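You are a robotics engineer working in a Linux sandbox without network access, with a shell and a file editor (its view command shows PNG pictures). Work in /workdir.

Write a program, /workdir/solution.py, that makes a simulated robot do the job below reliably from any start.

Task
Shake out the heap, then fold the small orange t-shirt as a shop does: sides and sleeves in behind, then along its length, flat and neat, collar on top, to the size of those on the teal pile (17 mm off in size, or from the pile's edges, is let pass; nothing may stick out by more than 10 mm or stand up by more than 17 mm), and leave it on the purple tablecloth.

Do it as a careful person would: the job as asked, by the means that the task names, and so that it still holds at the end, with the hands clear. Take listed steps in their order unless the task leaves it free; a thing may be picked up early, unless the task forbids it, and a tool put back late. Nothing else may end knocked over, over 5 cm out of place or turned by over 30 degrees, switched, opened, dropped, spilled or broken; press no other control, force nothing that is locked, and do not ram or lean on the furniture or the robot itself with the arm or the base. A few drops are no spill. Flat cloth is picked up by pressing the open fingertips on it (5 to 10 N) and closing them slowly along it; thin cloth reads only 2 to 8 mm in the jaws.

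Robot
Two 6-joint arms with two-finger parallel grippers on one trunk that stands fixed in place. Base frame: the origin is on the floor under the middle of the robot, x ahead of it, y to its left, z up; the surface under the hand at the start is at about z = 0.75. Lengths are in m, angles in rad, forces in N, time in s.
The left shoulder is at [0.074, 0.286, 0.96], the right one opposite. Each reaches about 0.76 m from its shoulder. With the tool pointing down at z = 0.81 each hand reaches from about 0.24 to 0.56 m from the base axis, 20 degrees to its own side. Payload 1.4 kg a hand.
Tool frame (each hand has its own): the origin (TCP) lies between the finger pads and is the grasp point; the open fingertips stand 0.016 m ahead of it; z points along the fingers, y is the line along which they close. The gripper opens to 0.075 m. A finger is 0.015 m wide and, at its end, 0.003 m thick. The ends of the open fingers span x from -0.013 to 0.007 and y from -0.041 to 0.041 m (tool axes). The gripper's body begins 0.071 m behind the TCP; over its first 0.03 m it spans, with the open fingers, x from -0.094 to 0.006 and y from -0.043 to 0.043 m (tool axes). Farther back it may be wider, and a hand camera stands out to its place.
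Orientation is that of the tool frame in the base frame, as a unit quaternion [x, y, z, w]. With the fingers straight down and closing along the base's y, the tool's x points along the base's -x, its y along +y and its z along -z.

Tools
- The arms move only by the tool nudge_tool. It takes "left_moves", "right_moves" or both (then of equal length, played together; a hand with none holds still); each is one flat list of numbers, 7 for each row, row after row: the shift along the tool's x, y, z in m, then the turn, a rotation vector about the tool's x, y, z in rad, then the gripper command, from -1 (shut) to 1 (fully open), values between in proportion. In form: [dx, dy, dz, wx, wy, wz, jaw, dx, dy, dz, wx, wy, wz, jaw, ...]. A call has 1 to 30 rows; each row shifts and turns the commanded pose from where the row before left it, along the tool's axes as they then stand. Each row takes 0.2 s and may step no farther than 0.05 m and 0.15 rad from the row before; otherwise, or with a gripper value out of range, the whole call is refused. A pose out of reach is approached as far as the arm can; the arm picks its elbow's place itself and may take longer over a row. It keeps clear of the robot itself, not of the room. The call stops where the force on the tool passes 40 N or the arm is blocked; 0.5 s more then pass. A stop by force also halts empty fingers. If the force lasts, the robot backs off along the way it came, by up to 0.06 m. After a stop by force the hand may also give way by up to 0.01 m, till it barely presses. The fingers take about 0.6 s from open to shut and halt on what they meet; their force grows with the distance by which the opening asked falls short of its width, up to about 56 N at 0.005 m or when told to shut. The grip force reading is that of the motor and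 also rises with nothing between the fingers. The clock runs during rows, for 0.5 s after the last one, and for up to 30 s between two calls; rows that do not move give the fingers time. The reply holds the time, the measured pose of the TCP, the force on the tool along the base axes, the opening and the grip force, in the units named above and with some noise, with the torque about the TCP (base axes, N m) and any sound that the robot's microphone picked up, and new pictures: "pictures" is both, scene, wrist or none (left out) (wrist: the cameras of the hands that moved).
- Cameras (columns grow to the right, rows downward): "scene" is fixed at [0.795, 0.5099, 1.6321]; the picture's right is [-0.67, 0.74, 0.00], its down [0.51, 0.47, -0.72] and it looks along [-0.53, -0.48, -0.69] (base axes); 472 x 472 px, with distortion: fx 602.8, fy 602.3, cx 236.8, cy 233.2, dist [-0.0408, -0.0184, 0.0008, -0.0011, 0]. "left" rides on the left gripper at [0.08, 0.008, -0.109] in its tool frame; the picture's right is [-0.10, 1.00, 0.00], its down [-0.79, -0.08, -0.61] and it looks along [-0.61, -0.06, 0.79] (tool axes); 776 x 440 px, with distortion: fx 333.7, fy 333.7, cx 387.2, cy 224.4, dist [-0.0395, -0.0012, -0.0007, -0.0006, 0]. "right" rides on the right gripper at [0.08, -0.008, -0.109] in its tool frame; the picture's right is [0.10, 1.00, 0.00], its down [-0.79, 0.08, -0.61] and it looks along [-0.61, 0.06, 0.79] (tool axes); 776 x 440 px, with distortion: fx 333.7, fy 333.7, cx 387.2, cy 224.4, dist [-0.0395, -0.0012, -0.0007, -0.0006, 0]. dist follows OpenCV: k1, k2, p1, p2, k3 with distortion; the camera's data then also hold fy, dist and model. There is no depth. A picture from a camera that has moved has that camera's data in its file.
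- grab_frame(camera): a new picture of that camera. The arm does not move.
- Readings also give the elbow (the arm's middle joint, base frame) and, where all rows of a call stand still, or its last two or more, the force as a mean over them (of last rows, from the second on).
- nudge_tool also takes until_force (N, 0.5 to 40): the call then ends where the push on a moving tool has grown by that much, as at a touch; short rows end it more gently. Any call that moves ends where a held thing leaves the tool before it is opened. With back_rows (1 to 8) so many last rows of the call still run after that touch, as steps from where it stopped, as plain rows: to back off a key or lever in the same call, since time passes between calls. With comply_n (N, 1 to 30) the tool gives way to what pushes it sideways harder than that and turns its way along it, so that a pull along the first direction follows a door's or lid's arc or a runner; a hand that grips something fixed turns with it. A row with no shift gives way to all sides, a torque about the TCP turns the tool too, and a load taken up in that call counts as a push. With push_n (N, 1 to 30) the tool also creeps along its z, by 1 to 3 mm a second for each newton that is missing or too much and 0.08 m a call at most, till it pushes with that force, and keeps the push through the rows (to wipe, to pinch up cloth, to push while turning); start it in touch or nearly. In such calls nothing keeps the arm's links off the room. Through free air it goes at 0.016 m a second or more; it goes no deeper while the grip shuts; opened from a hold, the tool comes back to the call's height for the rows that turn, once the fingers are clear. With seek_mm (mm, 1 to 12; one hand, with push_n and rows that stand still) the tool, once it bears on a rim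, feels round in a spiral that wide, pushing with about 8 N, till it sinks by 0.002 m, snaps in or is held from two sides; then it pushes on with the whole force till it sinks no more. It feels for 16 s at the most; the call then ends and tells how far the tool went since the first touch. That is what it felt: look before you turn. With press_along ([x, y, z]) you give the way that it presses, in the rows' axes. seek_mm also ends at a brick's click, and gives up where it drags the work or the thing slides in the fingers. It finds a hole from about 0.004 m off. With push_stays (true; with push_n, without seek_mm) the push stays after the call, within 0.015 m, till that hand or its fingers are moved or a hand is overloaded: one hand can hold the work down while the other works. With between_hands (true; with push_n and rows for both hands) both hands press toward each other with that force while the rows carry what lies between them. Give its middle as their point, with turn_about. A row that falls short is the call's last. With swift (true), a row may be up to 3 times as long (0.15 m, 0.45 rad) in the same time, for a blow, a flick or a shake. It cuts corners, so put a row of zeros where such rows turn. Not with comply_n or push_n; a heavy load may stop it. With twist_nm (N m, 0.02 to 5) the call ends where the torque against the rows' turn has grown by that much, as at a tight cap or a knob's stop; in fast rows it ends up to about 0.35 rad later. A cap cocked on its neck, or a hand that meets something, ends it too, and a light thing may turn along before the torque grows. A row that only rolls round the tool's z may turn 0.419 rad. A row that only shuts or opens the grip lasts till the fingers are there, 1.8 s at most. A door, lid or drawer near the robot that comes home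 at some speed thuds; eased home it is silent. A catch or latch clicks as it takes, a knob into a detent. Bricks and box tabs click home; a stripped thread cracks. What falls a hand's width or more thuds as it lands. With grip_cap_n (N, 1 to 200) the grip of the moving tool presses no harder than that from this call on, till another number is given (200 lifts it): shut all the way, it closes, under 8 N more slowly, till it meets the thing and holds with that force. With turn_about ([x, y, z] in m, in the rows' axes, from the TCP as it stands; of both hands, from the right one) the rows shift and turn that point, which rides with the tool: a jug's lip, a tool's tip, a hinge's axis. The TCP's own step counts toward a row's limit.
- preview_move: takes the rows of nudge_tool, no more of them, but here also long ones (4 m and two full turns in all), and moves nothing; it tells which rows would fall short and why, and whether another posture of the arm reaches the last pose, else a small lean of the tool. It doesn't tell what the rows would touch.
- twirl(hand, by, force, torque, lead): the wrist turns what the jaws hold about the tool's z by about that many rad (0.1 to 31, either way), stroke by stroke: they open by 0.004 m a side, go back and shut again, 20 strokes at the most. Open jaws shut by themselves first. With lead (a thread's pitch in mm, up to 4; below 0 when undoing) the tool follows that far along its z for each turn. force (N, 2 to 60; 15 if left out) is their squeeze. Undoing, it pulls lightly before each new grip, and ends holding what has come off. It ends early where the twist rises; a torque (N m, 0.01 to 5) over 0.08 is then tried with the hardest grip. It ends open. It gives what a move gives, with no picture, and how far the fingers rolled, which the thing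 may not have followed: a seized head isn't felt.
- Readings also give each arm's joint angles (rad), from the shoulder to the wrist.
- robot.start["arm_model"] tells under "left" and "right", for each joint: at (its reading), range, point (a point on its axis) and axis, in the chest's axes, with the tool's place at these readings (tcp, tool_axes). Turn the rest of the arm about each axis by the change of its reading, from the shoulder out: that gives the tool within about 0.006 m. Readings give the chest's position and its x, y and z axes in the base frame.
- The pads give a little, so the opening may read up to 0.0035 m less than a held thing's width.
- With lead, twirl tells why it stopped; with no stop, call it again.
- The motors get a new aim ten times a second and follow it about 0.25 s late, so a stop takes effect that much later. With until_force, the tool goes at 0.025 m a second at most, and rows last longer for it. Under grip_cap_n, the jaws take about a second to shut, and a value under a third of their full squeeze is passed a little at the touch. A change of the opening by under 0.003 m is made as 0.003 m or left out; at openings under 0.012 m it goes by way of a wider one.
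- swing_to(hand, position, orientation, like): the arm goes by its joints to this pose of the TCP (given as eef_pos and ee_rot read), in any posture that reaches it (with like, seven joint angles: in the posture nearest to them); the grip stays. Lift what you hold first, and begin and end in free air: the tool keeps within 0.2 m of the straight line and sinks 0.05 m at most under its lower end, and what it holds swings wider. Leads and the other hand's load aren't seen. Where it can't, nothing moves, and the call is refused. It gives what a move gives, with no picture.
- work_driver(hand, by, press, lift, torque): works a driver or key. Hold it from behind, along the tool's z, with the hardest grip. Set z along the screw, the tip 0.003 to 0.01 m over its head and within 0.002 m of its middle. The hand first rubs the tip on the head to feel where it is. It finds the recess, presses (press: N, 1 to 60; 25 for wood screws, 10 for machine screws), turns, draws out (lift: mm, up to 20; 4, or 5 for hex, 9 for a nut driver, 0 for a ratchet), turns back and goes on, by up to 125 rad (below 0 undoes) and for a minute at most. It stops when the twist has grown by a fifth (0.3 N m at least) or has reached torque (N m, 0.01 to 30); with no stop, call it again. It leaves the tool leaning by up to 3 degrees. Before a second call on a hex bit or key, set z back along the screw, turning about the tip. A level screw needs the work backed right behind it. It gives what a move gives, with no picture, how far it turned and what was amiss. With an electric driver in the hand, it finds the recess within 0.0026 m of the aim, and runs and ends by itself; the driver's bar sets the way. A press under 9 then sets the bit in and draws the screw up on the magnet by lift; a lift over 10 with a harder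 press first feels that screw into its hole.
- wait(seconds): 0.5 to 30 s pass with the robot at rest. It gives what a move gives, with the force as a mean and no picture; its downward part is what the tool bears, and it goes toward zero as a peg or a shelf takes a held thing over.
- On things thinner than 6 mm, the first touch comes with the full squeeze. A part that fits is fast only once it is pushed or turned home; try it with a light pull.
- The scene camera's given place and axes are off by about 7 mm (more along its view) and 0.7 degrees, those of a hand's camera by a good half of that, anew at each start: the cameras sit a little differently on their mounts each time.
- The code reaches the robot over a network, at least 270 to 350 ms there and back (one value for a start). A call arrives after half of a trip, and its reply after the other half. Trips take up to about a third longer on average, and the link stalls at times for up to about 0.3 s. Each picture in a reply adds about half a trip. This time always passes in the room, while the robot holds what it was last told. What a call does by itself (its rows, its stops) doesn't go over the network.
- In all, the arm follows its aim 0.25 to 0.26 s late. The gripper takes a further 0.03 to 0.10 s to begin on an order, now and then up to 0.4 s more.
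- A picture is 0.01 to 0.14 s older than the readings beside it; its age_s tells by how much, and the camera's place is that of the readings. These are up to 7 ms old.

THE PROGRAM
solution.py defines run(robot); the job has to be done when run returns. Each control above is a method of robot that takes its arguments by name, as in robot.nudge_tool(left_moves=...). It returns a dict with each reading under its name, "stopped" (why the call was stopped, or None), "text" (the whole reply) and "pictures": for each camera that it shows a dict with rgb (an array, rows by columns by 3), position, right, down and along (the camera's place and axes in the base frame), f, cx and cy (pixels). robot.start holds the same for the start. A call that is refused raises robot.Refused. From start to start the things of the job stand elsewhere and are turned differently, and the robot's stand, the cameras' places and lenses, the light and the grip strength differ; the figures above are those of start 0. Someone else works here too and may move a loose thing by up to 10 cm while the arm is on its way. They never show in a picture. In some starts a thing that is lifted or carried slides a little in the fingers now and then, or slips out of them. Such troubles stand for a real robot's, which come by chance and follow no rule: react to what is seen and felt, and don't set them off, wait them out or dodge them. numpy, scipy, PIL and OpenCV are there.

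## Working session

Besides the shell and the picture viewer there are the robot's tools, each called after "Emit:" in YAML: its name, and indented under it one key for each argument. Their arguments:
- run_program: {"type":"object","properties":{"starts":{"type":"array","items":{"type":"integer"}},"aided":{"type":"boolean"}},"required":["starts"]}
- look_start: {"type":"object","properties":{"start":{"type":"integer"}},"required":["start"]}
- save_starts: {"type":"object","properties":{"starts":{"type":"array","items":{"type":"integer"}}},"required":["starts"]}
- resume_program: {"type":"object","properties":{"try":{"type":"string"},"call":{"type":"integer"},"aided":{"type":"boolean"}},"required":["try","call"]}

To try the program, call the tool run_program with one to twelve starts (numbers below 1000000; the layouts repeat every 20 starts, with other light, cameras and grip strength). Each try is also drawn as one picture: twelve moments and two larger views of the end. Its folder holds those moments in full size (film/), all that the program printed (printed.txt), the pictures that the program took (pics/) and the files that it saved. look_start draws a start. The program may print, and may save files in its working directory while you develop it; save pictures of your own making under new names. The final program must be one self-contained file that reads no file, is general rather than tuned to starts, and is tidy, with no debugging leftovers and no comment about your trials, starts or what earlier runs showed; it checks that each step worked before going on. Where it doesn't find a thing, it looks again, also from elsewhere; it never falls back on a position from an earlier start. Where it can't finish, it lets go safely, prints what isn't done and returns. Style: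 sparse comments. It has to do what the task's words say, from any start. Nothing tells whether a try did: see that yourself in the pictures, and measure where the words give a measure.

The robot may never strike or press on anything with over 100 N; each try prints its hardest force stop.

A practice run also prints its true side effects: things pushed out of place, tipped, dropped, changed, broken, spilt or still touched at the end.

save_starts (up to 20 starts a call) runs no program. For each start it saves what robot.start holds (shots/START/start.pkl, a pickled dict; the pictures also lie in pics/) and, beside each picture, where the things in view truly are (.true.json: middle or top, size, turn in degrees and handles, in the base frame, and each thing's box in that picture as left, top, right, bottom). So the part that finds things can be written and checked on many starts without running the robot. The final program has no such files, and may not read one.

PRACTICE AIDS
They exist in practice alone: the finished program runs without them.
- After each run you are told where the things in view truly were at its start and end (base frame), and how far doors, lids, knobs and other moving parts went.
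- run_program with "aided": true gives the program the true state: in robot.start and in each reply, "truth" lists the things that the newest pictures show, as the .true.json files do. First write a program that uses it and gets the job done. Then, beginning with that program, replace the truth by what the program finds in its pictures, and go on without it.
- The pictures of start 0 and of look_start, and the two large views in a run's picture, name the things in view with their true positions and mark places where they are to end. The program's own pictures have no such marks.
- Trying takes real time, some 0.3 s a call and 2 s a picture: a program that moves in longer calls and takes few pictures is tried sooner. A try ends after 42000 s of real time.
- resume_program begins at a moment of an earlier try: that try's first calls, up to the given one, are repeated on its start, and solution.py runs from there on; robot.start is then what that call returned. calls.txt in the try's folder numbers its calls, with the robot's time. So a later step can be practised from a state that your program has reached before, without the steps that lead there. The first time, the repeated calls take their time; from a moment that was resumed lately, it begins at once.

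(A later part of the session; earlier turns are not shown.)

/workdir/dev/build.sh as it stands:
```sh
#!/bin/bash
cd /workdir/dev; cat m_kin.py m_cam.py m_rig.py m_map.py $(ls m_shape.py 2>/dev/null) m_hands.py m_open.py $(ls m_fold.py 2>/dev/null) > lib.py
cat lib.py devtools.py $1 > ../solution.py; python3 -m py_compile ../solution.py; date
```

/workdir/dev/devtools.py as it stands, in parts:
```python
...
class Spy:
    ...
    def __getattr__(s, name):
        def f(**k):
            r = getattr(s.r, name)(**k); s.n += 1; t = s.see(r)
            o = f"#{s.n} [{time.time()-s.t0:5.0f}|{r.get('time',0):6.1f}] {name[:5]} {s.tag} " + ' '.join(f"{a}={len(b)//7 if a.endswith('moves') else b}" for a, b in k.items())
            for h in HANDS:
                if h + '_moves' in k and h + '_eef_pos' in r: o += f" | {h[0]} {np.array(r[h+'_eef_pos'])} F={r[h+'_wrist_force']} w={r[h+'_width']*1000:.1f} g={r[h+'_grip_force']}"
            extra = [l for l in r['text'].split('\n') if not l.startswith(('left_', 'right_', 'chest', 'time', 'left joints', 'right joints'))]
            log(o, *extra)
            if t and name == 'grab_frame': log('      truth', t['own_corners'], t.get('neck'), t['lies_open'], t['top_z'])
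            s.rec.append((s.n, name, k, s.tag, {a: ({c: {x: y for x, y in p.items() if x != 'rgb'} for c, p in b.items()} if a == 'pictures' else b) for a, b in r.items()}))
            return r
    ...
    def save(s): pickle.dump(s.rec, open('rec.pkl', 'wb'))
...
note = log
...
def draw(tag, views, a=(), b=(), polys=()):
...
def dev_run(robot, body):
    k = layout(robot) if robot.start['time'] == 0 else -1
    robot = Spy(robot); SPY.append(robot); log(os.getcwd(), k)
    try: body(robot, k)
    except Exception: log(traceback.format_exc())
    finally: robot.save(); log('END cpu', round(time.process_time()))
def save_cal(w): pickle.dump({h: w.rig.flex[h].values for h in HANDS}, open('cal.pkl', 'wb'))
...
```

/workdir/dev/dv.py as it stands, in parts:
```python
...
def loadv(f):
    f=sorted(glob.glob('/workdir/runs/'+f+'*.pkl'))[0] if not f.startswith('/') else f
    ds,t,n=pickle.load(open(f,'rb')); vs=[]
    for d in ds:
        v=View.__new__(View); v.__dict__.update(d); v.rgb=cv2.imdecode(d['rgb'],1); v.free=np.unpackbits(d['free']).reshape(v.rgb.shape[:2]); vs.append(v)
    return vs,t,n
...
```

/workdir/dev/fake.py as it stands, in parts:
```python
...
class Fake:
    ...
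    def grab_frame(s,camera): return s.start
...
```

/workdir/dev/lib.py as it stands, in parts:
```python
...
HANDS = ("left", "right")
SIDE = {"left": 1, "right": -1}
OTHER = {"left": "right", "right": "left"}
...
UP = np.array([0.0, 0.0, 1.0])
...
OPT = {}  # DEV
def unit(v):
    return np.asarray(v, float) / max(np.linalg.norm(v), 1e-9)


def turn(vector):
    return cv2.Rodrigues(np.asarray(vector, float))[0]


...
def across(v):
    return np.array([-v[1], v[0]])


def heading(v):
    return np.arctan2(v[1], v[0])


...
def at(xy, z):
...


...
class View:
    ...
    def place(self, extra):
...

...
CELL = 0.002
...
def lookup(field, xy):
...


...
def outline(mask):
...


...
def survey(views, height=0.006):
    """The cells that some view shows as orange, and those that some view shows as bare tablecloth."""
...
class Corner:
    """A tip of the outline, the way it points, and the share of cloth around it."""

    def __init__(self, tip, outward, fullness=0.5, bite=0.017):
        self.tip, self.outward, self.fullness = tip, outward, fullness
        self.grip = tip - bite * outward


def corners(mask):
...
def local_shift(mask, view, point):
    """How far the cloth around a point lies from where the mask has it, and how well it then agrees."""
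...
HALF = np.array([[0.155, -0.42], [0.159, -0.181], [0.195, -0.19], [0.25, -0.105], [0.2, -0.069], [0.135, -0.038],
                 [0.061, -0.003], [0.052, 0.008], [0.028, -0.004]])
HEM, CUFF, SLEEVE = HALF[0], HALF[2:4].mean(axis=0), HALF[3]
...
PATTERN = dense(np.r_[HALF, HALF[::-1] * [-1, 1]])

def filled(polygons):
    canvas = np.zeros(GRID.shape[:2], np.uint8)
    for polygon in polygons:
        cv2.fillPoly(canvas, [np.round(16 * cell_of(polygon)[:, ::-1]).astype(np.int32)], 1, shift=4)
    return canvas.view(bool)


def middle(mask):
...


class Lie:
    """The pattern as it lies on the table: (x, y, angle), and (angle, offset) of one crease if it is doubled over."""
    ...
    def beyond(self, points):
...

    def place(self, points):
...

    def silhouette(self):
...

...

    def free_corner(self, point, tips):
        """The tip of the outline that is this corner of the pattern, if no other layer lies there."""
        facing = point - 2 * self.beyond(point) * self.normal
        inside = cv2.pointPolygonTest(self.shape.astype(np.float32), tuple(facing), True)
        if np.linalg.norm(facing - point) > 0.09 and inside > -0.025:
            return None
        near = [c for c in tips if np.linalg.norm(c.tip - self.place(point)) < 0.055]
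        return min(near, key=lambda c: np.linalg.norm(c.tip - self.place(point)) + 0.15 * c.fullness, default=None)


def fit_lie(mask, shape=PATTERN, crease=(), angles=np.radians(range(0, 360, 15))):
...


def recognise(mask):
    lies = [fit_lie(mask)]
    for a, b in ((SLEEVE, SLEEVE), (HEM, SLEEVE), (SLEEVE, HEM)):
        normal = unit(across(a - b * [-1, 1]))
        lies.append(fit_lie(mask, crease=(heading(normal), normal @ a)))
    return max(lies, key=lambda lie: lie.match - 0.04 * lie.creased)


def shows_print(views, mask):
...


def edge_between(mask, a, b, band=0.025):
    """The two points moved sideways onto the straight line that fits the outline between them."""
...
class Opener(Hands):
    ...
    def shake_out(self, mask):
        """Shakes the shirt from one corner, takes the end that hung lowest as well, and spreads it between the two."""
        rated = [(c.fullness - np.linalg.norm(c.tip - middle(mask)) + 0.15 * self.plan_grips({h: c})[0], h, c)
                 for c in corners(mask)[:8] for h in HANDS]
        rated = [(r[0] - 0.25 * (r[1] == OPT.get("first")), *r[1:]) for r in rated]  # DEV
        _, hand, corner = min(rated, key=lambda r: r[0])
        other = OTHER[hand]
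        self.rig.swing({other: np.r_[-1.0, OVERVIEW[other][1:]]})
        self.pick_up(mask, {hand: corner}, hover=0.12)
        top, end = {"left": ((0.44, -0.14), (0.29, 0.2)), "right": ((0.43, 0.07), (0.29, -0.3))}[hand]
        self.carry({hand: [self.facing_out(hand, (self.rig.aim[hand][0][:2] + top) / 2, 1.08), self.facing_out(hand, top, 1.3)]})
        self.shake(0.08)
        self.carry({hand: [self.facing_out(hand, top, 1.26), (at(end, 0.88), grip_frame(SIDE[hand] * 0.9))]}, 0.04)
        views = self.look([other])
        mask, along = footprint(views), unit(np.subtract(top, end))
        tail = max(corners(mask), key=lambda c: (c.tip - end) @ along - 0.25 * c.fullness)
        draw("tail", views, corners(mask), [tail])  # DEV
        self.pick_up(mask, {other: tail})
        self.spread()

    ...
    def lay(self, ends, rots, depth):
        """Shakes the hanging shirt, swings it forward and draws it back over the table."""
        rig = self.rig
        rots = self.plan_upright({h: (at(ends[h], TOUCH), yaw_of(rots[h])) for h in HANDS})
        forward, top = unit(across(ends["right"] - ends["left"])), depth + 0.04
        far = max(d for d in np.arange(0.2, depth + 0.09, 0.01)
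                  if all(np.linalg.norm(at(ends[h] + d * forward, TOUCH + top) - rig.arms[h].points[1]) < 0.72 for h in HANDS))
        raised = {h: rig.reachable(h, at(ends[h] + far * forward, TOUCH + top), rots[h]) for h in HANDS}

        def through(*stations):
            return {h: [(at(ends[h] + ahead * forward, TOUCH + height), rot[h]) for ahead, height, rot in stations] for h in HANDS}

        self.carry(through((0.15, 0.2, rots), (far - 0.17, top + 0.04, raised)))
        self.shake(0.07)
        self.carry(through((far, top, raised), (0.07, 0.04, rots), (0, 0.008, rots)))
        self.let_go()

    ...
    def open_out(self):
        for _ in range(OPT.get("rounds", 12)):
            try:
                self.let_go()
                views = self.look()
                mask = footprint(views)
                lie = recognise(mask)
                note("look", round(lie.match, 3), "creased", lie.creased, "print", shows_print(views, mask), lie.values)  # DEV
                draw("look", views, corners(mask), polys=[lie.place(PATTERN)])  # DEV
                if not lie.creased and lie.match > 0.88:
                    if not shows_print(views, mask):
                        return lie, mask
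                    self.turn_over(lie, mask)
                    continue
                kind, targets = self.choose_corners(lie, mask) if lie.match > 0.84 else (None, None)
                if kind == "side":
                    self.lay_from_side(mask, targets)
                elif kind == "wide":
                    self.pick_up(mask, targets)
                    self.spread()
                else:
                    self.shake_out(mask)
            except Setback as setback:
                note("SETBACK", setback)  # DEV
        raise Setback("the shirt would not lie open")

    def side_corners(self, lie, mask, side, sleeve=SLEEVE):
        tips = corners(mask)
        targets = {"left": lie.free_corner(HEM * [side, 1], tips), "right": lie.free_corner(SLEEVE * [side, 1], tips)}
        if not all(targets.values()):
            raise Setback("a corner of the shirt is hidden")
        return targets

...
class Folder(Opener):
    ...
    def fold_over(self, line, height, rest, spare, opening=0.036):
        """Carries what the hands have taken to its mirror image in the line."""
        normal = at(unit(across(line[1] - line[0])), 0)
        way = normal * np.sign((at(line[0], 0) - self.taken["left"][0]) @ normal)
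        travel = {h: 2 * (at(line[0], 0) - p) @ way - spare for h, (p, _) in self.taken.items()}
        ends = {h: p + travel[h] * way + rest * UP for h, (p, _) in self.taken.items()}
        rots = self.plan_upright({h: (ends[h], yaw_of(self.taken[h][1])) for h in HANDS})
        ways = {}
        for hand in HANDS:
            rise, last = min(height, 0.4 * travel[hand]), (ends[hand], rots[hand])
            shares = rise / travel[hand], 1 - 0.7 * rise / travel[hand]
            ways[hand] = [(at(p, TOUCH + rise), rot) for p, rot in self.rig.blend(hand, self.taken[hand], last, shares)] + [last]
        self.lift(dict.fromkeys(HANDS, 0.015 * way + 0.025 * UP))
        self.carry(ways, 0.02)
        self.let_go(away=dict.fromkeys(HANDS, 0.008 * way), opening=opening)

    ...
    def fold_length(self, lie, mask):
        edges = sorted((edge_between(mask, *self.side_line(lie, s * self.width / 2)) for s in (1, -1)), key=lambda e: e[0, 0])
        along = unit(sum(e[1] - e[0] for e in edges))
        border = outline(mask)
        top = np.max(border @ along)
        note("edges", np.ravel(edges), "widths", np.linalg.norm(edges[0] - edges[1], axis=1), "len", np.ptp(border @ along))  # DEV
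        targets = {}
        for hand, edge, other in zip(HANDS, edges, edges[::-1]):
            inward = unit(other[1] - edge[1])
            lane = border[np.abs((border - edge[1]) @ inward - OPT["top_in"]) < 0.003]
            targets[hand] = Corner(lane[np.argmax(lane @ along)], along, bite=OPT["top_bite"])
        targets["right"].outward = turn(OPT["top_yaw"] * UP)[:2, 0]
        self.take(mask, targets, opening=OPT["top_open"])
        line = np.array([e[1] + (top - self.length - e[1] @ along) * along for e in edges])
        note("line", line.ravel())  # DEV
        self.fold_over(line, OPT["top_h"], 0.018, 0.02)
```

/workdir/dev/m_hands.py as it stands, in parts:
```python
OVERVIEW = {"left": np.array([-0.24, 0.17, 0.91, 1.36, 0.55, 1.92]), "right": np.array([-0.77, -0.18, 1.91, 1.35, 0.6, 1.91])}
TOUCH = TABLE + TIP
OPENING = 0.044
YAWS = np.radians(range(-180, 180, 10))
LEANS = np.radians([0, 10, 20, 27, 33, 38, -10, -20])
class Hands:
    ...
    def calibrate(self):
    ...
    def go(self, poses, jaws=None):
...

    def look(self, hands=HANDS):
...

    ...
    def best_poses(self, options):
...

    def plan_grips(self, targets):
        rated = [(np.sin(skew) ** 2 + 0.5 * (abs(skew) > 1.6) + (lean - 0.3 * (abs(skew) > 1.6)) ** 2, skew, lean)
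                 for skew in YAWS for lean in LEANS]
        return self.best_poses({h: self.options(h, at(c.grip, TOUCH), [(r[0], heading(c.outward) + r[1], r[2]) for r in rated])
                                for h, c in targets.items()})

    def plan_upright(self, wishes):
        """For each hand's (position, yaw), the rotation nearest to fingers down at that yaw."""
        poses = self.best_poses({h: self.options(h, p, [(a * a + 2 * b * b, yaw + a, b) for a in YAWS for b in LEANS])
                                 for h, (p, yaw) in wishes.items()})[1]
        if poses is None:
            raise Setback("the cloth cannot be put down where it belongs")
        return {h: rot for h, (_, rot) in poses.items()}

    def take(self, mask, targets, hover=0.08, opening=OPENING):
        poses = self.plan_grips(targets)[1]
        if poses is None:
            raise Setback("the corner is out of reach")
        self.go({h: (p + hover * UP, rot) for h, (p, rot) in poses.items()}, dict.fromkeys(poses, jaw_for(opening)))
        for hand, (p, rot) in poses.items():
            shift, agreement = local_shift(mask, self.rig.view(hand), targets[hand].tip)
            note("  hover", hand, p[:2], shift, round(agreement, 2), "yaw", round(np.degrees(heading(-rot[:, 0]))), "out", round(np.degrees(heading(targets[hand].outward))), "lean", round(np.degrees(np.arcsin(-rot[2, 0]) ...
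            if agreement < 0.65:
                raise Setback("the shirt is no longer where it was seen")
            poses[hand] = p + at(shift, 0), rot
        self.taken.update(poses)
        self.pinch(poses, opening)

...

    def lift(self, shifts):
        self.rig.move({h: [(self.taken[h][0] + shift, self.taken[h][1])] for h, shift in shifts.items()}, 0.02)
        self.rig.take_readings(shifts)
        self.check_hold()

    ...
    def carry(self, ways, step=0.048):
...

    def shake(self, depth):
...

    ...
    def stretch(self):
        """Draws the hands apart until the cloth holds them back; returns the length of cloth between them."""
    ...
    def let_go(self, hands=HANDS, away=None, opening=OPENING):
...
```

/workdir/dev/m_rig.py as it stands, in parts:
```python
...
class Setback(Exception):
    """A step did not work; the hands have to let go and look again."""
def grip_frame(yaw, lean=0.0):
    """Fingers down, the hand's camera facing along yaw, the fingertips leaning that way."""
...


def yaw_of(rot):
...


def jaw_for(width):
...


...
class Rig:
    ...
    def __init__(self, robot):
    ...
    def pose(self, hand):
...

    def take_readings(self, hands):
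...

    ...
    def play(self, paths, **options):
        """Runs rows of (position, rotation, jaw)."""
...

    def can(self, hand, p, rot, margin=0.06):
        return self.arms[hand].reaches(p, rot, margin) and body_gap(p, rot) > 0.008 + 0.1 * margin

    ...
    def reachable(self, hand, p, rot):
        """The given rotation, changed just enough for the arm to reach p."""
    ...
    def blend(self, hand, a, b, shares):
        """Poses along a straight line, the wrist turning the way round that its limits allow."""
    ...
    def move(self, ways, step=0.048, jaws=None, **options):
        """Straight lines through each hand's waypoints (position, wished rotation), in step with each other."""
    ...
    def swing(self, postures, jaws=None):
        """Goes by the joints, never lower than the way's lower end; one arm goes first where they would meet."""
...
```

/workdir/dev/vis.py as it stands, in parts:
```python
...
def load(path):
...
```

```bash
cd /workdir/dev; mkdir -p old11; cp m_*.py old11/; python3 - <<'E'
import re
def sub(f,a,b):
    s=open(f).read(); assert s.count(a)==1,(f,a,s.count(a)); open(f,'w').write(s.replace(a,b))
sub('m_rig.py','''    def can(self, hand''','''    def settle(self, goals, tolerance=0.0015):
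        """Creeps on until the soft joints have really brought the hands to these points."""
        for _ in range(6):
            misses = {h: p - self.pose(h)[0] for h, p in goals.items()}
            misses = {h: np.clip(m, -0.008, 0.008) for h, m in misses.items() if np.linalg.norm(m * [0.4, 0.4, 1]) > tolerance}
            if not misses:
                break
            self.play({h: [(self.aim[h][0] + miss, self.aim[h][1], self.jaw[h])] for h, miss in misses.items()})
        self.take_readings(goals)

    def can(self, hand''')
sub('m_shape.py','''def filled(''','''def on_hem(offset):
    return np.array([offset, HEM[1]])


def on_shoulder(offset):
    return np.array([offset, np.interp(abs(offset), *HALF[6:2:-1].T)])


def filled(''')
sub('m_shape.py','''    def free_corner(self, point, tips):
        """The tip of the outline that is this corner of the pattern, if no other layer lies there."""
        facing = point - 2 * self.beyond(point) * self.normal
        inside = cv2.pointPolygonTest(self.shape.astype(np.float32), tuple(facing), True)
        if np.linalg.norm(facing - point) > 0.09 and inside > -0.025:
            return None
''','''    def doubled(self, point, slack):
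        facing = point - 2 * self.beyond(point) * self.normal
        inside = cv2.pointPolygonTest(self.shape.astype(np.float32), tuple(facing), True)
        return np.linalg.norm(facing - point) > slack and inside > -0.025

    def way(self, point, direction):
        return unit(self.place(point) - self.place(point - 0.005 * np.asarray(direction)))

    def free_edge(self, point, outward, mask):
        """The spot of the outline that is this point of the pattern's edge, if no other layer lies there."""
        outward, offsets = self.way(point, outward), outline(mask) - self.place(point)
        near = offsets[(np.abs(offsets @ across(outward)) < CELL) & (np.abs(offsets @ outward) < 0.035)]
        if self.doubled(point, 0.02) or not len(near):
            return None
        return Corner(self.place(point) + np.max(near @ outward) * outward, outward)

    def free_corner(self, point, tips):
        """The tip of the outline that is this corner of the pattern, if no other layer lies there."""
        if self.doubled(point, 0.09):
            return None
''')
sub('m_shape.py','''    return max(lies, key''','''    lies += [fit_lie(mask, crease=(angle, 0.11)) for angle in (0, np.pi)]
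    return max(lies, key''')
sub('m_hands.py','''    def take(self, mask, targets, hover=0.08, opening=OPENING):''','''    def take(self, mask, targets, hover=0.08, opening=OPENING):''')
s=open('m_hands.py').read()
a=s.index('    def plan_grips'); b=s.index('    def plan_upright')
s=s[:a]+'''    def plan_grips(self, targets):
        rated = [(np.sin(skew) ** 2 + 0.2 * (abs(skew) > 1.6) + lean ** 2, skew, lean) for skew in YAWS for lean in LEANS]
        return self.best_poses({h: self.options(h, at(c.grip, TOUCH), [(r[0], c.yaw + r[1], r[2]) for r in rated])
                                for h, c in targets.items()})

'''+s[b:]
a=s.index('    def take('); b=s.index('    def lift(')
s=s[:a]+'''    def take(self, mask, targets, heaped=False, opening=OPENING):
        poses = self.plan_grips(targets)[1]
        if poses is None:
            raise Setback("the shirt is out of reach")
        hover = 0.12 if heaped else 0.08
        self.go({h: (p + hover * UP, rot) for h, (p, rot) in poses.items()}, dict.fromkeys(poses, jaw_for(opening)))
        for hand, (p, rot) in poses.items():
            view = self.rig.view(hand)
            shift, agreement = local_shift(mask, view, targets[hand].tip)
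            note("  hover", hand, p[:2], shift, round(agreement, 2), "yaw", round(np.degrees(heading(-rot[:, 0]))), "out", round(np.degrees(heading(targets[hand].outward))), "lean", round(np.degrees(np.arcsin(-rot[2, 0]))))  # DEV
            if heaped or targets[hand].on_top:
                shift, agreement = (0, 0), 1 - lookup(survey([view])[1], p)[0]
            if agreement < 0.65:
                raise Setback("the shirt is no longer where it was seen")
            poses[hand] = p + at(shift, 0), rot
        self.taken.update(poses)
        self.touch(poses, 6)
        self.holding |= set(poses)
        self.pinch([h for h in poses if not targets[h].on_top])
        for hand in poses:
            if targets[hand].on_top:
                self.skim(hand, opening)

    def touch(self, poses, force):
        rig = self.rig
        rig.move({h: [(p + 0.03 * UP, rot), (p + 0.002 * UP, rot)] for h, (p, rot) in poses.items()}, 0.025)
        rig.play({h: [(*rig.aim[h], rig.jaw[h])] * 4 for h in poses}, push_n=force)

    def close(self, hands, **options):
        rig = self.rig
        rig.play({h: [(*rig.aim[h], jaw_for(w)) for w in np.linspace(rig.width(h), 0, 6)[1:]] for h in hands}, **options)

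    def pinch(self, hands):
        try:
            self.close(hands, push_n=6)
        except Setback:
            self.close(hands, push_n=5)

    def skim(self, hand, opening):
        """Takes only the upper layer, by closing a few millimetres above the table."""
        rig = self.rig
        floor = rig.pose(hand)[0]
        for height in np.arange(OPT["skim"], 0.001, -0.002):
            rig.play({hand: [(rig.aim[hand][0] + 0.02 * UP, rig.aim[hand][1], jaw_for(opening))]})
            rig.settle({hand: floor + height * UP}, 0.001)
            note("  skim at", rig.pose(hand)[0] - floor)  # DEV
            self.close([hand])
            note("  skimmed", rig.pose(hand)[0] - floor, rig.width(hand))  # DEV
            snap("skim", rig, [hand])  # DEV
            if rig.width(hand) > 0.0007:
                break

'''+s[b:]
open('m_hands.py','w').write(s)
sub('m_map.py','''    def __init__(self, tip, outward, fullness=0.5, bite=0.017):
        self.tip, self.outward, self.fullness = tip, outward, fullness
        self.grip = tip - bite * outward
''','''    def __init__(self, tip, outward, fullness=0.5, bite=0.017, crosswise=False, on_top=False):
        self.tip, self.outward, self.fullness, self.on_top = tip, outward, fullness, on_top
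        self.grip, self.yaw = tip - bite * outward, heading(outward) - crosswise * np.pi / 2
''')
s=open('devtools.py').read()
s+='''def snap(tag, rig, hands=HANDS):
    _DN[0] += 1
    for h in hands: cv2.imwrite(f's{_DN[0]:02d}_{tag}_{h}.png', np.asarray(rig.robot.grab_frame(camera=h)['pictures'][h]['rgb'], np.uint8)[..., ::-1])
'''
open('devtools.py','w').write(s)
E
cat > m_open.py <<'E'


SLEEVE_ENDS = np.array([[0.245, 0.02], [0.29, -0.44]])
SHOULDER_END = np.array([0.235, 0.055])


class Opener(Hands):
    """Gets the shirt from a heap to lying on its face, collar to the left, the near side folded in."""

    width, length = 0.189, 0.229

    def facing_out(self, hand, xy, z):
        return at(xy, z), grip_frame(heading(np.subtract(xy[:2], self.rig.arms[hand].base)))

    def pick_up(self, mask, targets, heaped=False):
        self.take(mask, targets, heaped)
        self.lift(dict.fromkeys(targets, 0.04 * UP))

    def shake_out(self, mask):
        """Shakes the shirt from one corner, takes the end that hung lowest as well, and spreads it between the two."""
        rated = [(c.fullness - np.linalg.norm(c.tip - middle(mask)) + 0.03 * self.plan_grips({h: c})[0] + 0.1 * (h == "left"), h, c)
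                 for c in corners(mask)[:8] for h in HANDS]
        _, hand, corner = min(rated, key=lambda r: r[0])
        other = OTHER[hand]
        self.rig.swing({other: np.r_[-1.0, OVERVIEW[other][1:]]})
        self.pick_up(mask, {hand: corner}, heaped=True)
        top, end = {"left": ((0.44, -0.14), (0.29, 0.2)), "right": ((0.43, 0.07), (0.29, -0.3))}[hand]
        self.carry({hand: [self.facing_out(hand, (self.rig.aim[hand][0][:2] + top) / 2, 1.08), self.facing_out(hand, top, 1.3)]})
        self.shake(0.08)
        self.carry({hand: [self.facing_out(hand, top, 1.26), (at(end, 0.88), grip_frame(SIDE[hand] * 0.9))]}, 0.04)
        views = self.look([other])
        mask, along = footprint(views), unit(np.subtract(top, end))
        tail = max(corners(mask), key=lambda c: (c.tip - end) @ along - 0.25 * c.fullness)
        draw("tail", views, corners(mask), [tail])  # DEV
        self.pick_up(mask, {other: tail})
        self.spread()

    def spread(self):
        centre, line = SLEEVE_ENDS.mean(axis=0), unit(SLEEVE_ENDS[0] - SLEEVE_ENDS[1])
        rots = {h: grip_frame(SIDE[h] * 0.9) for h in HANDS}
        self.carry({h: [(at(centre + [0.1, 0] + SIDE[h] * min(self.span(), 0.43) / 2 * line, 1.0), rots[h])] for h in HANDS})
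        span = self.stretch()
        note("span", round(span, 3))  # DEV
        self.lay({h: centre + SIDE[h] * span / 2 * line for h in HANDS}, rots, 0.33)

    def lay(self, ends, rots, depth):
        """Shakes the hanging shirt, swings it forward and draws it back over the table."""
        rig = self.rig
        rots = self.plan_upright({h: (at(ends[h], TOUCH), yaw_of(rots[h])) for h in HANDS})
        forward, top = unit(across(ends["right"] - ends["left"])), depth + 0.04
        far = max(d for d in np.arange(0.2, depth + 0.11, 0.01)
                  if all(np.linalg.norm(at(ends[h] + d * forward, TOUCH + top) - rig.arms[h].points[1]) < 0.72 for h in HANDS))
        raised = {h: rig.reachable(h, at(ends[h] + far * forward, TOUCH + top), rots[h]) for h in HANDS}

        def through(*stations):
            return {h: [(at(ends[h] + ahead * forward, TOUCH + height), rot[h]) for ahead, height, rot in stations] for h in HANDS}

        self.carry(through((0.15, 0.2, rots), (far - 0.17, top + 0.04, raised)))
        self.shake(0.07)
        note("  hang", round(self.span(), 3), round(np.linalg.norm(ends["left"] - ends["right"]), 3)); snap("hang", rig, ["scene"])  # DEV
        self.carry(through((far, top, raised), (0.07, 0.04, rots), (0, 0.008, rots)))
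        self.let_go()

    def lay_lengthwise(self, mask, targets, points):
        """Hangs the shirt from a shoulder and the hem, and lays it on its other face."""
        self.pick_up(mask, targets)
        turned = np.pi / 2 - heading(targets["left"].tip - targets["right"].tip)
        span = np.linalg.norm(points[0] - points[1]) - 0.034 + OPT["taut"]
        note("lengthwise", np.ravel(points), round(span, 3), round(self.span(), 3))  # DEV
        ends = {"left": SHOULDER_END, "right": SHOULDER_END - [0, span]}
        self.lay(ends, {h: turn(turned * UP) @ self.taken[h][1] for h in HANDS}, 0.26 + abs(points[0][0]))

    def lengthwise_grips(self, lie, mask, collar_on_top):
        """Pairs of a shoulder and the hem below it: cost, grips, and their points in the pattern."""
        tips = corners(mask)
        for side in (1, -1):
            top, hem = on_shoulder(side * OPT["line"]), on_hem(side * OPT["line"])
            shoulder, low = lie.free_edge(top, (0, 1), mask), lie.free_edge(hem, (0, -1), mask)
            if collar_on_top:
                shoulder = Corner(lie.place(top), lie.way(top, (0.45 * side, 1)), bite=OPT["skim_bite"], crosswise=True, on_top=True)
            if not low or collar_on_top and OPT["corner"]:
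                hem = HEM * [side, 1]
                low = lie.free_corner(hem, tips)
            if shoulder and low:
                far = across(low.tip - shoulder.tip) @ (low.tip - middle(mask)) > 0
                targets = {"left": shoulder, "right": low}
                yield self.plan_grips(targets)[0] + 10 * (not far), targets, (top, hem)

    def wide_grips(self, lie, mask):
        tips = corners(mask)
        hem, sleeve = ({s: lie.free_corner(point * [s, 1], tips) for s in (1, -1)} for point in (HEM, SLEEVE))
        for side in (1, -1):
            if hem[side] and sleeve[-side]:
                targets = {"left": sleeve[-side], "right": hem[side]}
                yield self.plan_grips(targets)[0], targets

    def open_out(self, views):
        creased = False
        for _ in range(OPT.get("rounds", 12)):
            try:
                self.let_go()
                views = views or self.look()
                mask = footprint(views)
                lie = recognise(mask)
                note("look", round(lie.match, 3), "creased", lie.creased, "print", shows_print(views, mask), "open", SPY[0].shirt["lies_open"], lie.values)  # DEV
                draw("look", views, corners(mask), polys=[lie.place(PATTERN)])  # DEV
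                known = lie.match > 0.84
                if creased and lie.match > 0.88 and abs(lie.normal[0]) > 0.98 and not shows_print(views, mask):
                    return lie, mask
                creased = False
                collar_on_top = abs(lie.normal[1]) > 0.95 and SPY[0].shirt["neck"][2] > 0.754 and OPT["skim"]
                if known and abs(lie.normal[1]) > 0.95: self.go({"left": (at(lie.place([0, -0.03]) + [0, 0.1], 0.98), grip_frame(-1.0, 0))}); draw("collar", [self.rig.view("left")])  # DEV
                cost, *grips = min(self.lengthwise_grips(lie, mask, collar_on_top), key=lambda g: g[0], default=(np.inf,))
                wide_cost, *wide = min(self.wide_grips(lie, mask), key=lambda g: g[0], default=(np.inf,))
                if known and cost < np.inf:
                    self.lay_lengthwise(mask, *grips)
                    creased = cost < 10 and grips[1][0][0] == grips[1][1][0]
                elif known and wide_cost < np.inf:
                    self.pick_up(mask, *wide)
                    self.spread()
                else:
                    self.shake_out(mask)
            except Setback as setback:
                note("SETBACK", setback)  # DEV
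            views = None
        raise Setback("the shirt would not lie open")
E
cat > m_fold.py <<'E'


class Folder(Opener):
    """Folds the shirt that lies on its face, its collar to the left."""

    def find_again(self, lie):
        views = self.look()
        mask = footprint(views)
        shape = np.c_[np.clip(PATTERN[:, 0], -self.width / 2, self.width / 2), PATTERN[:, 1]]
        lie = fit_lie(mask, shape, angles=lie.values[2] + np.linspace(-0.6, 0.6, 9))
        note("again", round(lie.match, 3), lie.values)  # DEV
        draw("fold", views, polys=[lie.place(lie.shape)])  # DEV
        return lie, mask

    def side_line(self, lie, offset):
        return lie.values[:2] + np.array([[offset, HEM[1]], [offset, -0.03]]) @ lie.axes

    def fold_over(self, line, height, rest, spare, opening=0.036):
        """Carries what the hands have taken to its mirror image in the line."""
        normal = at(unit(across(line[1] - line[0])), 0)
        way = normal * np.sign((at(line[0], 0) - self.taken["left"][0]) @ normal)
        travel = {h: 2 * (at(line[0], 0) - p) @ way - spare for h, (p, _) in self.taken.items()}
        ends = {h: p + travel[h] * way + rest * UP for h, (p, _) in self.taken.items()}
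        rots = self.plan_upright({h: (ends[h], yaw_of(self.taken[h][1])) for h in HANDS})
        ways = {}
        for hand in HANDS:
            rise, last = min(height, 0.4 * travel[hand]), (ends[hand], rots[hand])
            shares = rise / travel[hand], 1 - 0.7 * rise / travel[hand]
            ways[hand] = [(at(p, TOUCH + rise), rot) for p, rot in self.rig.blend(hand, self.taken[hand], last, shares)] + [last]
        self.lift(dict.fromkeys(HANDS, 0.015 * way + 0.025 * UP))
        self.carry(ways, 0.02)
        self.rig.settle(ends, 0.003)
        note("  folded to", *[self.rig.pose(h)[0] for h in HANDS], *ends.values()); snap("held", self.rig, ["scene"])  # DEV
        self.let_go(away=dict.fromkeys(HANDS, 0.008 * way), opening=opening)

    def fold_side(self, lie, mask):
        near, tips = np.sign(lie.normal[0]), corners(mask)
        edge = edge_between(mask, *self.side_line(lie, near * self.width / 2), 0.04)
        line = edge - near * self.width * lie.axes[0]
        note("line", edge.ravel(), ((edge - lie.values[:2]) @ lie.axes[0]))  # DEV
        targets = {"left": lie.free_corner(SLEEVE * [-near, 1], tips), "right": lie.free_corner(HEM * [-near, 1], tips)}
        if not all(targets.values()):
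            raise Setback("a corner of the shirt is hidden")
        self.take(mask, targets, opening=OPT["open"])
        self.fold_over(line, 0.08, 0.014, 0.008)
        return self.find_again(lie)

    def fold_length(self, lie, mask):
        edges = sorted((edge_between(mask, *self.side_line(lie, s * self.width / 2)) for s in (1, -1)), key=lambda e: -e[0, 0])
        along = unit(sum(e[1] - e[0] for e in edges))
        border = outline(mask)
        top = np.max(border @ along)
        note("edges", np.ravel(edges), "widths", np.linalg.norm(edges[0] - edges[1], axis=1), "len", np.ptp(border @ along))  # DEV
        targets = {}
        for hand, edge, other in zip(HANDS[::OPT["order"]], edges, edges[::-1]):
            inward = unit(other[1] - edge[1])
            lane = border[np.abs((border - edge[1]) @ inward - OPT["top_in"]) < 0.003]
            targets[hand] = Corner(lane[np.argmax(lane @ along)], along, bite=OPT["top_bite"])
        self.take(mask, targets, opening=OPT["top_open"])
        drag = OPT["drag"]
        line = np.array([e[1] + (top + drag - self.length - e[1] @ along) * along for e in edges])
        self.lift(dict.fromkeys(HANDS, at(drag * along, 0.02)))
        self.taken = {h: (at(self.rig.aim[h][0], TOUCH), self.rig.aim[h][1]) for h in HANDS}
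        note("line", line.ravel())  # DEV
        self.fold_over(line, OPT["top_h"], 0.018, 0.02)
E
cat > e6.py <<'E'
def options(k):
    i=[4,6,8,10,11,12,17,18,19,0,1,2].index(k)
    OPT.update(rounds=6, skim=[0.009,0.007,0.005,0][i%4], skim_bite=[0.004,0.0][i//4%2], corner=i%2, taut=[0.0,0.015][i//2%2], line=0.095, open=[0.044,0.034][i%2],
      top_in=0.022, top_bite=[0.016,0.024][i//3%2], top_open=[0.034,0.044][i%2], top_h=[0.06,0.1][i//6%2], order=1, drag=0.13)
def closeups(w,tag):
    views=w.look(); m=middle(footprint(views))
    for x,y,z,yaw in ((0.0,0.1,0.99,-1.0),(-0.04,0.16,0.88,-1.2)):
        w.go({h:(at(m+[x,SIDE[h]*(y+0.04)],z),grip_frame(SIDE[h]*yaw if h=='left' else 1.0,-0.2)) for h in HANDS}); views+=[w.rig.view(h) for h in HANDS]
    draw(tag,views); note(tag,SPY[0].shirt)
def body(robot,k):
    options(k); note(OPT)
    w=Folder(robot); v=w.calibrate(); save_cal(w)
    lie,mask=w.open_out(v)
    lie,mask=w.fold_side(lie,mask)
    w.fold_length(lie,mask)
    closeups(w,'end')
def run(robot): dev_run(robot,body)
E
cat > t1.py <<'E'
from fake import *
from lib import *
import time,sys
np.set_printoptions(suppress=True,precision=3)
src=open('e6.py').read(); draw=lambda *a,**k:None; note=lib.note=print; lib.snap=draw
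class S: shirt=dict(lies_open=0,neck=[0,0,1])
SPY=lib.SPY=[S]; exec(src); options(int(sys.argv[1])); OPT.update(eval('dict(%s)'%sys.argv[2]))
lib.calibrate=lambda *a:0; lib.local_shift=lambda *a:(np.zeros(2),1); lib.survey=lambda *a:np.zeros((2,400,540),bool)
tri=lambda *p:filled([np.array(p)])
clip=lambda a,b:np.c_[np.clip(PATTERN[:,0],a,b),PATTERN[:,1]]
L=Lie(PATTERN,[0.32,0.09,0,np.pi,0.095]).silhouette(); n=unit(across(HEM-SLEEVE*[-1,1]))
from dv import loadv
import dv
D=np.load('diag.npy')
M=[tri([0.33,0.24],[0.3,0.08],[0.44,0.1]),tri([0.3,-0.2],[0.4,-0.2],[0.44,0.12]),Lie(PATTERN,[0.14,-0.225,np.pi/2+0.1,np.pi/2,-0.115]).silhouette()]+[D]*(not OPT['skim'])+[L,L,
 Lie(clip(-0.095,0.095),[0.32,0.09,0]).silhouette(),tri([0.22,-0.25],[0.42,-0.25],[0.42,0.0],[0.22,0.0])]
footprint=lib.footprint=lambda *a:M.pop(0)
lib.shows_print=lambda *a:len(M)==3
w=Folder(Fake(verbose=len(sys.argv)>3)); w.stretch=lambda:0.47; v=w.calibrate()
lie,mask=w.open_out(v); lie,mask=w.fold_side(lie,mask); w.fold_length(lie,mask); closeups(w,'')
print(time.process_time(),w.rig.state['time'])
E
./build.sh e6.py; python3 -c "
from dv import *
np.save('diag.npy',footprint(loadv('011_start2/d08')[0]))"; python3 t1.py 4 "" v | tail -62
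```

```text
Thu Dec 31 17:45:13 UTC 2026
2 l[ 0.34 -0.11  0.81] z[ 0.4 -0.5 -0.8] x[-0.5  0.6 -0.6] r[ 0.53 -0.09  0.81] z[ 0.3  0.1 -0.9] x[-0.8 -0.4 -0.3] gap 0.04 cam 0.08
lengthwise [ 0.095 -0.019  0.095 -0.42 ] 0.367 0.195
29 l[0.53 0.05 1.2 ] z[ 0.7 -0.6  0.2] x[0.5 0.7 0.4] r[ 0.52 -0.31  1.2 ] z[ 0.9 -0.  -0.4] x[-0.1  1.  -0.2] gap 0.02 cam 0.11
6 l[0.53 0.05 1.2 ] z[ 0.7 -0.6  0.2] x[0.5 0.7 0.4] r[ 0.52 -0.31  1.2 ] z[ 0.9 -0.  -0.4] x[-0.1  1.  -0.2] gap 0.25 cam 0.39
  hang 0.367 0.367
30 l[0.39 0.06 0.88] z[ 0.  -0.7 -0.7] x[ 0.8  0.4 -0.3] r[ 0.39 -0.31  0.88] z[ 0.3 -0.  -1. ] x[-0.2  1.  -0.1] gap 0.24 cam 0.17
27 l[0.23 0.06 0.77] z[-0.5 -0.3 -0.8] x[ 0.7  0.4 -0.6] r[ 0.23 -0.31  0.77] z[ 0. -0. -1.] x[-0.2  1.  -0. ] gap 0.22 cam 0.06
1 l[0.23 0.06 0.77] z[-0.5 -0.3 -0.8] x[ 0.7  0.4 -0.6] r[ 0.23 -0.31  0.77] z[ 0. -0. -1.] x[-0.2  1.  -0. ] gap 0.23 cam 0.06
3 l[0.24 0.06 0.85] z[-0.5 -0.3 -0.8] x[ 0.7  0.4 -0.6] r[ 0.23 -0.31  0.85] z[ 0. -0. -1.] x[-0.2  1.  -0. ] gap 0.23 cam 0.09
30 l[0.43 0.2  1.28] z[ 0.5 -0.8 -0.4] x[-0.3 -0.6  0.7] r[ 0.35 -0.35  1.09] z[ 0.6  0.6 -0.6] x[0.6 0.3 0.8] gap 0.23 cam 0.15
2 l[0.43 0.22 1.3 ] z[ 0.5 -0.7 -0.4] x[-0.1 -0.5  0.8] r[ 0.35 -0.36  1.11] z[ 0.6  0.6 -0.6] x[0.6 0.2 0.8] gap 0.53 cam 0.48
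look 0.999 creased True print True open 0 [0.32  0.09  0.    3.142 0.095]
12 l[0.41 0.06 0.85] z[ 0. -0. -1.] x[-0.2 -1.   0. ] r[ 0.42 -0.31  0.85] z[ 0.  0. -1.] x[-0.  1.  0.] gap 0.18 cam 0.21
  hover left [0.415 0.055] [0. 0.] 1 yaw 80 out 90 lean 0
  hover right [ 0.415 -0.313] [0. 0.] 1 yaw -90 out -90 lean 0
4 l[0.41 0.06 0.77] z[ 0. -0. -1.] x[-0.2 -1.   0. ] r[ 0.42 -0.31  0.77] z[ 0.  0. -1.] x[-0.  1.  0.] gap 0.18 cam 0.13
4 l[0.41 0.06 0.77] z[ 0. -0. -1.] x[-0.2 -1.   0. ] r[ 0.42 -0.31  0.77] z[ 0.  0. -1.] x[-0.  1.  0.] gap 0.18 cam 0.13
5 l[0.41 0.06 0.77] z[ 0. -0. -1.] x[-0.2 -1.   0. ] r[ 0.42 -0.31  0.77] z[ 0.  0. -1.] x[-0.  1.  0.] gap 0.18 cam 0.13
2 l[0.41 0.06 0.81] z[ 0. -0. -1.] x[-0.2 -1.   0. ] r[ 0.42 -0.31  0.81] z[ 0. -0. -1.] x[-0.  1. -0.] gap 0.18 cam 0.15
lengthwise [ 0.095 -0.019  0.095 -0.42 ] 0.367 0.368
14 l[0.52 0.05 1.2 ] z[ 0.8 -0.5 -0.2] x[-0.5 -0.9  0.1] r[ 0.53 -0.31  1.2 ] z[ 0.9 -0.  -0.4] x[ 0.  1. -0.] gap 0.19 cam 0.21
6 l[0.52 0.05 1.2 ] z[ 0.8 -0.5 -0.2] x[-0.5 -0.9  0.1] r[ 0.53 -0.31  1.2 ] z[ 0.9 -0.  -0.4] x[ 0.  1. -0.] gap 0.25 cam 0.41
  hang 0.367 0.367
16 l[0.23 0.05 0.77] z[-0.1 -0.2 -1. ] x[-0.3 -0.9  0.2] r[ 0.24 -0.31  0.77] z[ 0.  0. -1.] x[0. 1. 0.] gap 0.20 cam 0.13
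1 l[0.23 0.05 0.77] z[-0.1 -0.2 -1. ] x[-0.3 -0.9  0.2] r[ 0.24 -0.31  0.77] z[ 0.  0. -1.] x[0. 1. 0.] gap 0.20 cam 0.13
3 l[0.23 0.05 0.85] z[-0.1 -0.2 -1. ] x[-0.3 -0.9  0.2] r[ 0.24 -0.31  0.85] z[ 0.  0. -1.] x[0. 1. 0.] gap 0.20 cam 0.16
13 l[0.43 0.22 1.3 ] z[ 0.5 -0.7 -0.4] x[-0.1 -0.5  0.8] r[ 0.35 -0.36  1.11] z[ 0.6  0.6 -0.6] x[0.6 0.2 0.8] gap 0.21 cam 0.23
look 0.999 creased True print False open 0 [0.32  0.09  0.    3.142 0.095]
line [ 0.226 -0.33   0.226  0.06 ] [-0.094 -0.094]
17 l[ 0.55 -0.02  0.85] z[ 0.5  0.  -0.8] x[-0.8 -0.  -0.5] r[ 0.46 -0.32  0.85] z[ 0.  0. -1.] x[-0.7  0.7 -0. ] gap 0.19 cam 0.14
  hover left [ 0.553 -0.018] [0. 0.] 1 yaw 2 out 12 lean 33
  hover right [ 0.464 -0.318] [0. 0.] 1 yaw -45 out -45 lean 0
4 l[ 0.55 -0.02  0.77] z[ 0.5  0.  -0.8] x[-0.8 -0.  -0.5] r[ 0.46 -0.32  0.77] z[ 0.  0. -1.] x[-0.7  0.7 -0. ] gap 0.19 cam 0.07
4 l[ 0.55 -0.02  0.77] z[ 0.5  0.  -0.8] x[-0.8 -0.  -0.5] r[ 0.46 -0.32  0.77] z[ 0.  0. -1.] x[-0.7  0.7 -0. ] gap 0.19 cam 0.07
5 l[ 0.55 -0.02  0.77] z[ 0.5  0.  -0.8] x[-0.8 -0.  -0.5] r[ 0.46 -0.32  0.77] z[ 0.  0. -1.] x[-0.7  0.7 -0. ] gap 0.19 cam 0.07
2 l[ 0.54 -0.02  0.79] z[ 0.5  0.  -0.8] x[-0.8 -0.  -0.5] r[ 0.45 -0.32  0.79] z[ 0. -0. -1.] x[-0.7  0.7 -0. ] gap 0.19 cam 0.08
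16 l[ 0.28 -0.02  0.78] z[ 0. -0. -1.] x[-1. -0. -0.] r[ 0.37 -0.32  0.78] z[ 0. -0. -1.] x[-0.7  0.7 -0. ] gap 0.16 cam 0.11
  folded to [ 0.285 -0.018  0.78 ] [ 0.374 -0.318  0.78 ] [ 0.374 -0.318  0.78 ] [ 0.285 -0.018  0.78 ]
1 l[ 0.28 -0.02  0.78] z[ 0. -0. -1.] x[-1. -0. -0.] r[ 0.37 -0.32  0.78] z[ 0. -0. -1.] x[-0.7  0.7 -0. ] gap 0.16 cam 0.14
3 l[ 0.28 -0.02  0.86] z[ 0. -0. -1.] x[-1. -0. -0.] r[ 0.37 -0.32  0.86] z[ 0. -0. -1.] x[-0.7  0.7 -0. ] gap 0.16 cam 0.17
17 l[0.43 0.22 1.3 ] z[ 0.5 -0.7 -0.4] x[-0.1 -0.5  0.8] r[ 0.35 -0.36  1.11] z[ 0.6  0.6 -0.6] x[0.6 0.2 0.8] gap 0.17 cam 0.23
again 1.0 [0.321 0.09  0.001]
edges [ 0.416 -0.33   0.416  0.06   0.226 -0.33   0.226  0.06 ] widths [0.19 0.19] len 0.428
30 l[0.49 0.13 1.07] z[ 0.2 -0.6 -0.8] x[ 0.  -0.8  0.6] r[0.28 0.03 0.86] z[-0.   0.4 -0.9] x[-0.3 -0.9 -0.3] gap 0.12 cam 0.19
8 l[0.39 0.07 0.85] z[-0.  -0.2 -1. ] x[-0.2 -1.   0.2] r[0.25 0.07 0.85] z[ 0.   0.3 -0.9] x[ 0.  -0.9 -0.3] gap 0.05 cam 0.17
  hover left [0.392 0.066] [0. 0.] 1 yaw 80 out 90 lean -10
  hover right [0.25  0.066] [0. 0.] 1 yaw 90 out 90 lean 20
4 l[0.39 0.07 0.77] z[-0.  -0.2 -1. ] x[-0.2 -1.   0.2] r[0.25 0.07 0.77] z[-0.   0.3 -0.9] x[-0.  -0.9 -0.3] gap 0.05 cam 0.09
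4 l[0.39 0.07 0.77] z[-0.  -0.2 -1. ] x[-0.2 -1.   0.2] r[0.25 0.07 0.77] z[-0.   0.3 -0.9] x[-0.  -0.9 -0.3] gap 0.05 cam 0.09
5 l[0.39 0.07 0.77] z[-0.  -0.2 -1. ] x[-0.2 -1.   0.2] r[0.25 0.07 0.77] z[-0.   0.3 -0.9] x[-0.  -0.9 -0.3] gap 0.05 cam 0.09
7 l[0.39 0.2  0.79] z[-0.  -0.2 -1. ] x[-0.2 -1.   0.2] r[0.25 0.2  0.79] z[ 0.   0.3 -0.9] x[-0.  -0.9 -0.3] gap 0.05 cam 0.10
line [ 0.416 -0.001  0.226 -0.001]
1 l[0.39 0.18 0.79] z[-0.  -0.2 -1. ] x[-0.2 -1.   0.2] r[0.25 0.18 0.79] z[ 0.   0.3 -0.9] x[-0.  -0.9 -0.3] gap 0.05 cam 0.12
20 l[ 0.39 -0.18  0.78] z[ 0.4 -0.4 -0.8] x[-0.5  0.6 -0.5] r[ 0.25 -0.18  0.78] z[ 0.   0.6 -0.8] x[-0.  -0.8 -0.6] gap -0.02 cam 0.07
  folded to [ 0.392 -0.178  0.784] [ 0.25  -0.178  0.784] [ 0.392 -0.178  0.784] [ 0.25  -0.178  0.784]
1 l[ 0.39 -0.18  0.78] z[ 0.4 -0.4 -0.8] x[-0.5  0.6 -0.5] r[ 0.25 -0.18  0.78] z[ 0.   0.6 -0.8] x[-0.  -0.8 -0.6] gap 0.02 cam 0.07
3 l[ 0.39 -0.19  0.86] z[ 0.4 -0.4 -0.8] x[-0.5  0.6 -0.5] r[ 0.25 -0.19  0.86] z[ 0.   0.6 -0.8] x[-0.  -0.8 -0.6] gap 0.02 cam 0.10
30 l[0.43 0.22 1.3 ] z[ 0.5 -0.7 -0.4] x[-0.1 -0.5  0.8] r[ 0.35 -0.36  1.11] z[ 0.6  0.6 -0.6] x[0.6 0.2 0.8] gap 0.04 cam 0.16
30 l[0.32 0.02 0.99] z[ 0.1 -0.  -1. ] x[-0.5  0.8 -0.1] r[ 0.32 -0.27  0.99] z[-0.1 -0.2 -1. ] x[-0.5 -0.8  0.2] gap 0.05 cam 0.34
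3 l[0.28 0.08 0.88] z[-0.1  0.2 -1. ] x[-0.4  0.9  0.2] r[ 0.28 -0.33  0.88] z[-0.1 -0.2 -1. ] x[-0.5 -0.8  0.2] gap 0.08 cam 0.25
 {'lies_open': 0, 'neck': [0, 0, 1]}
14.476679358 223.0
```

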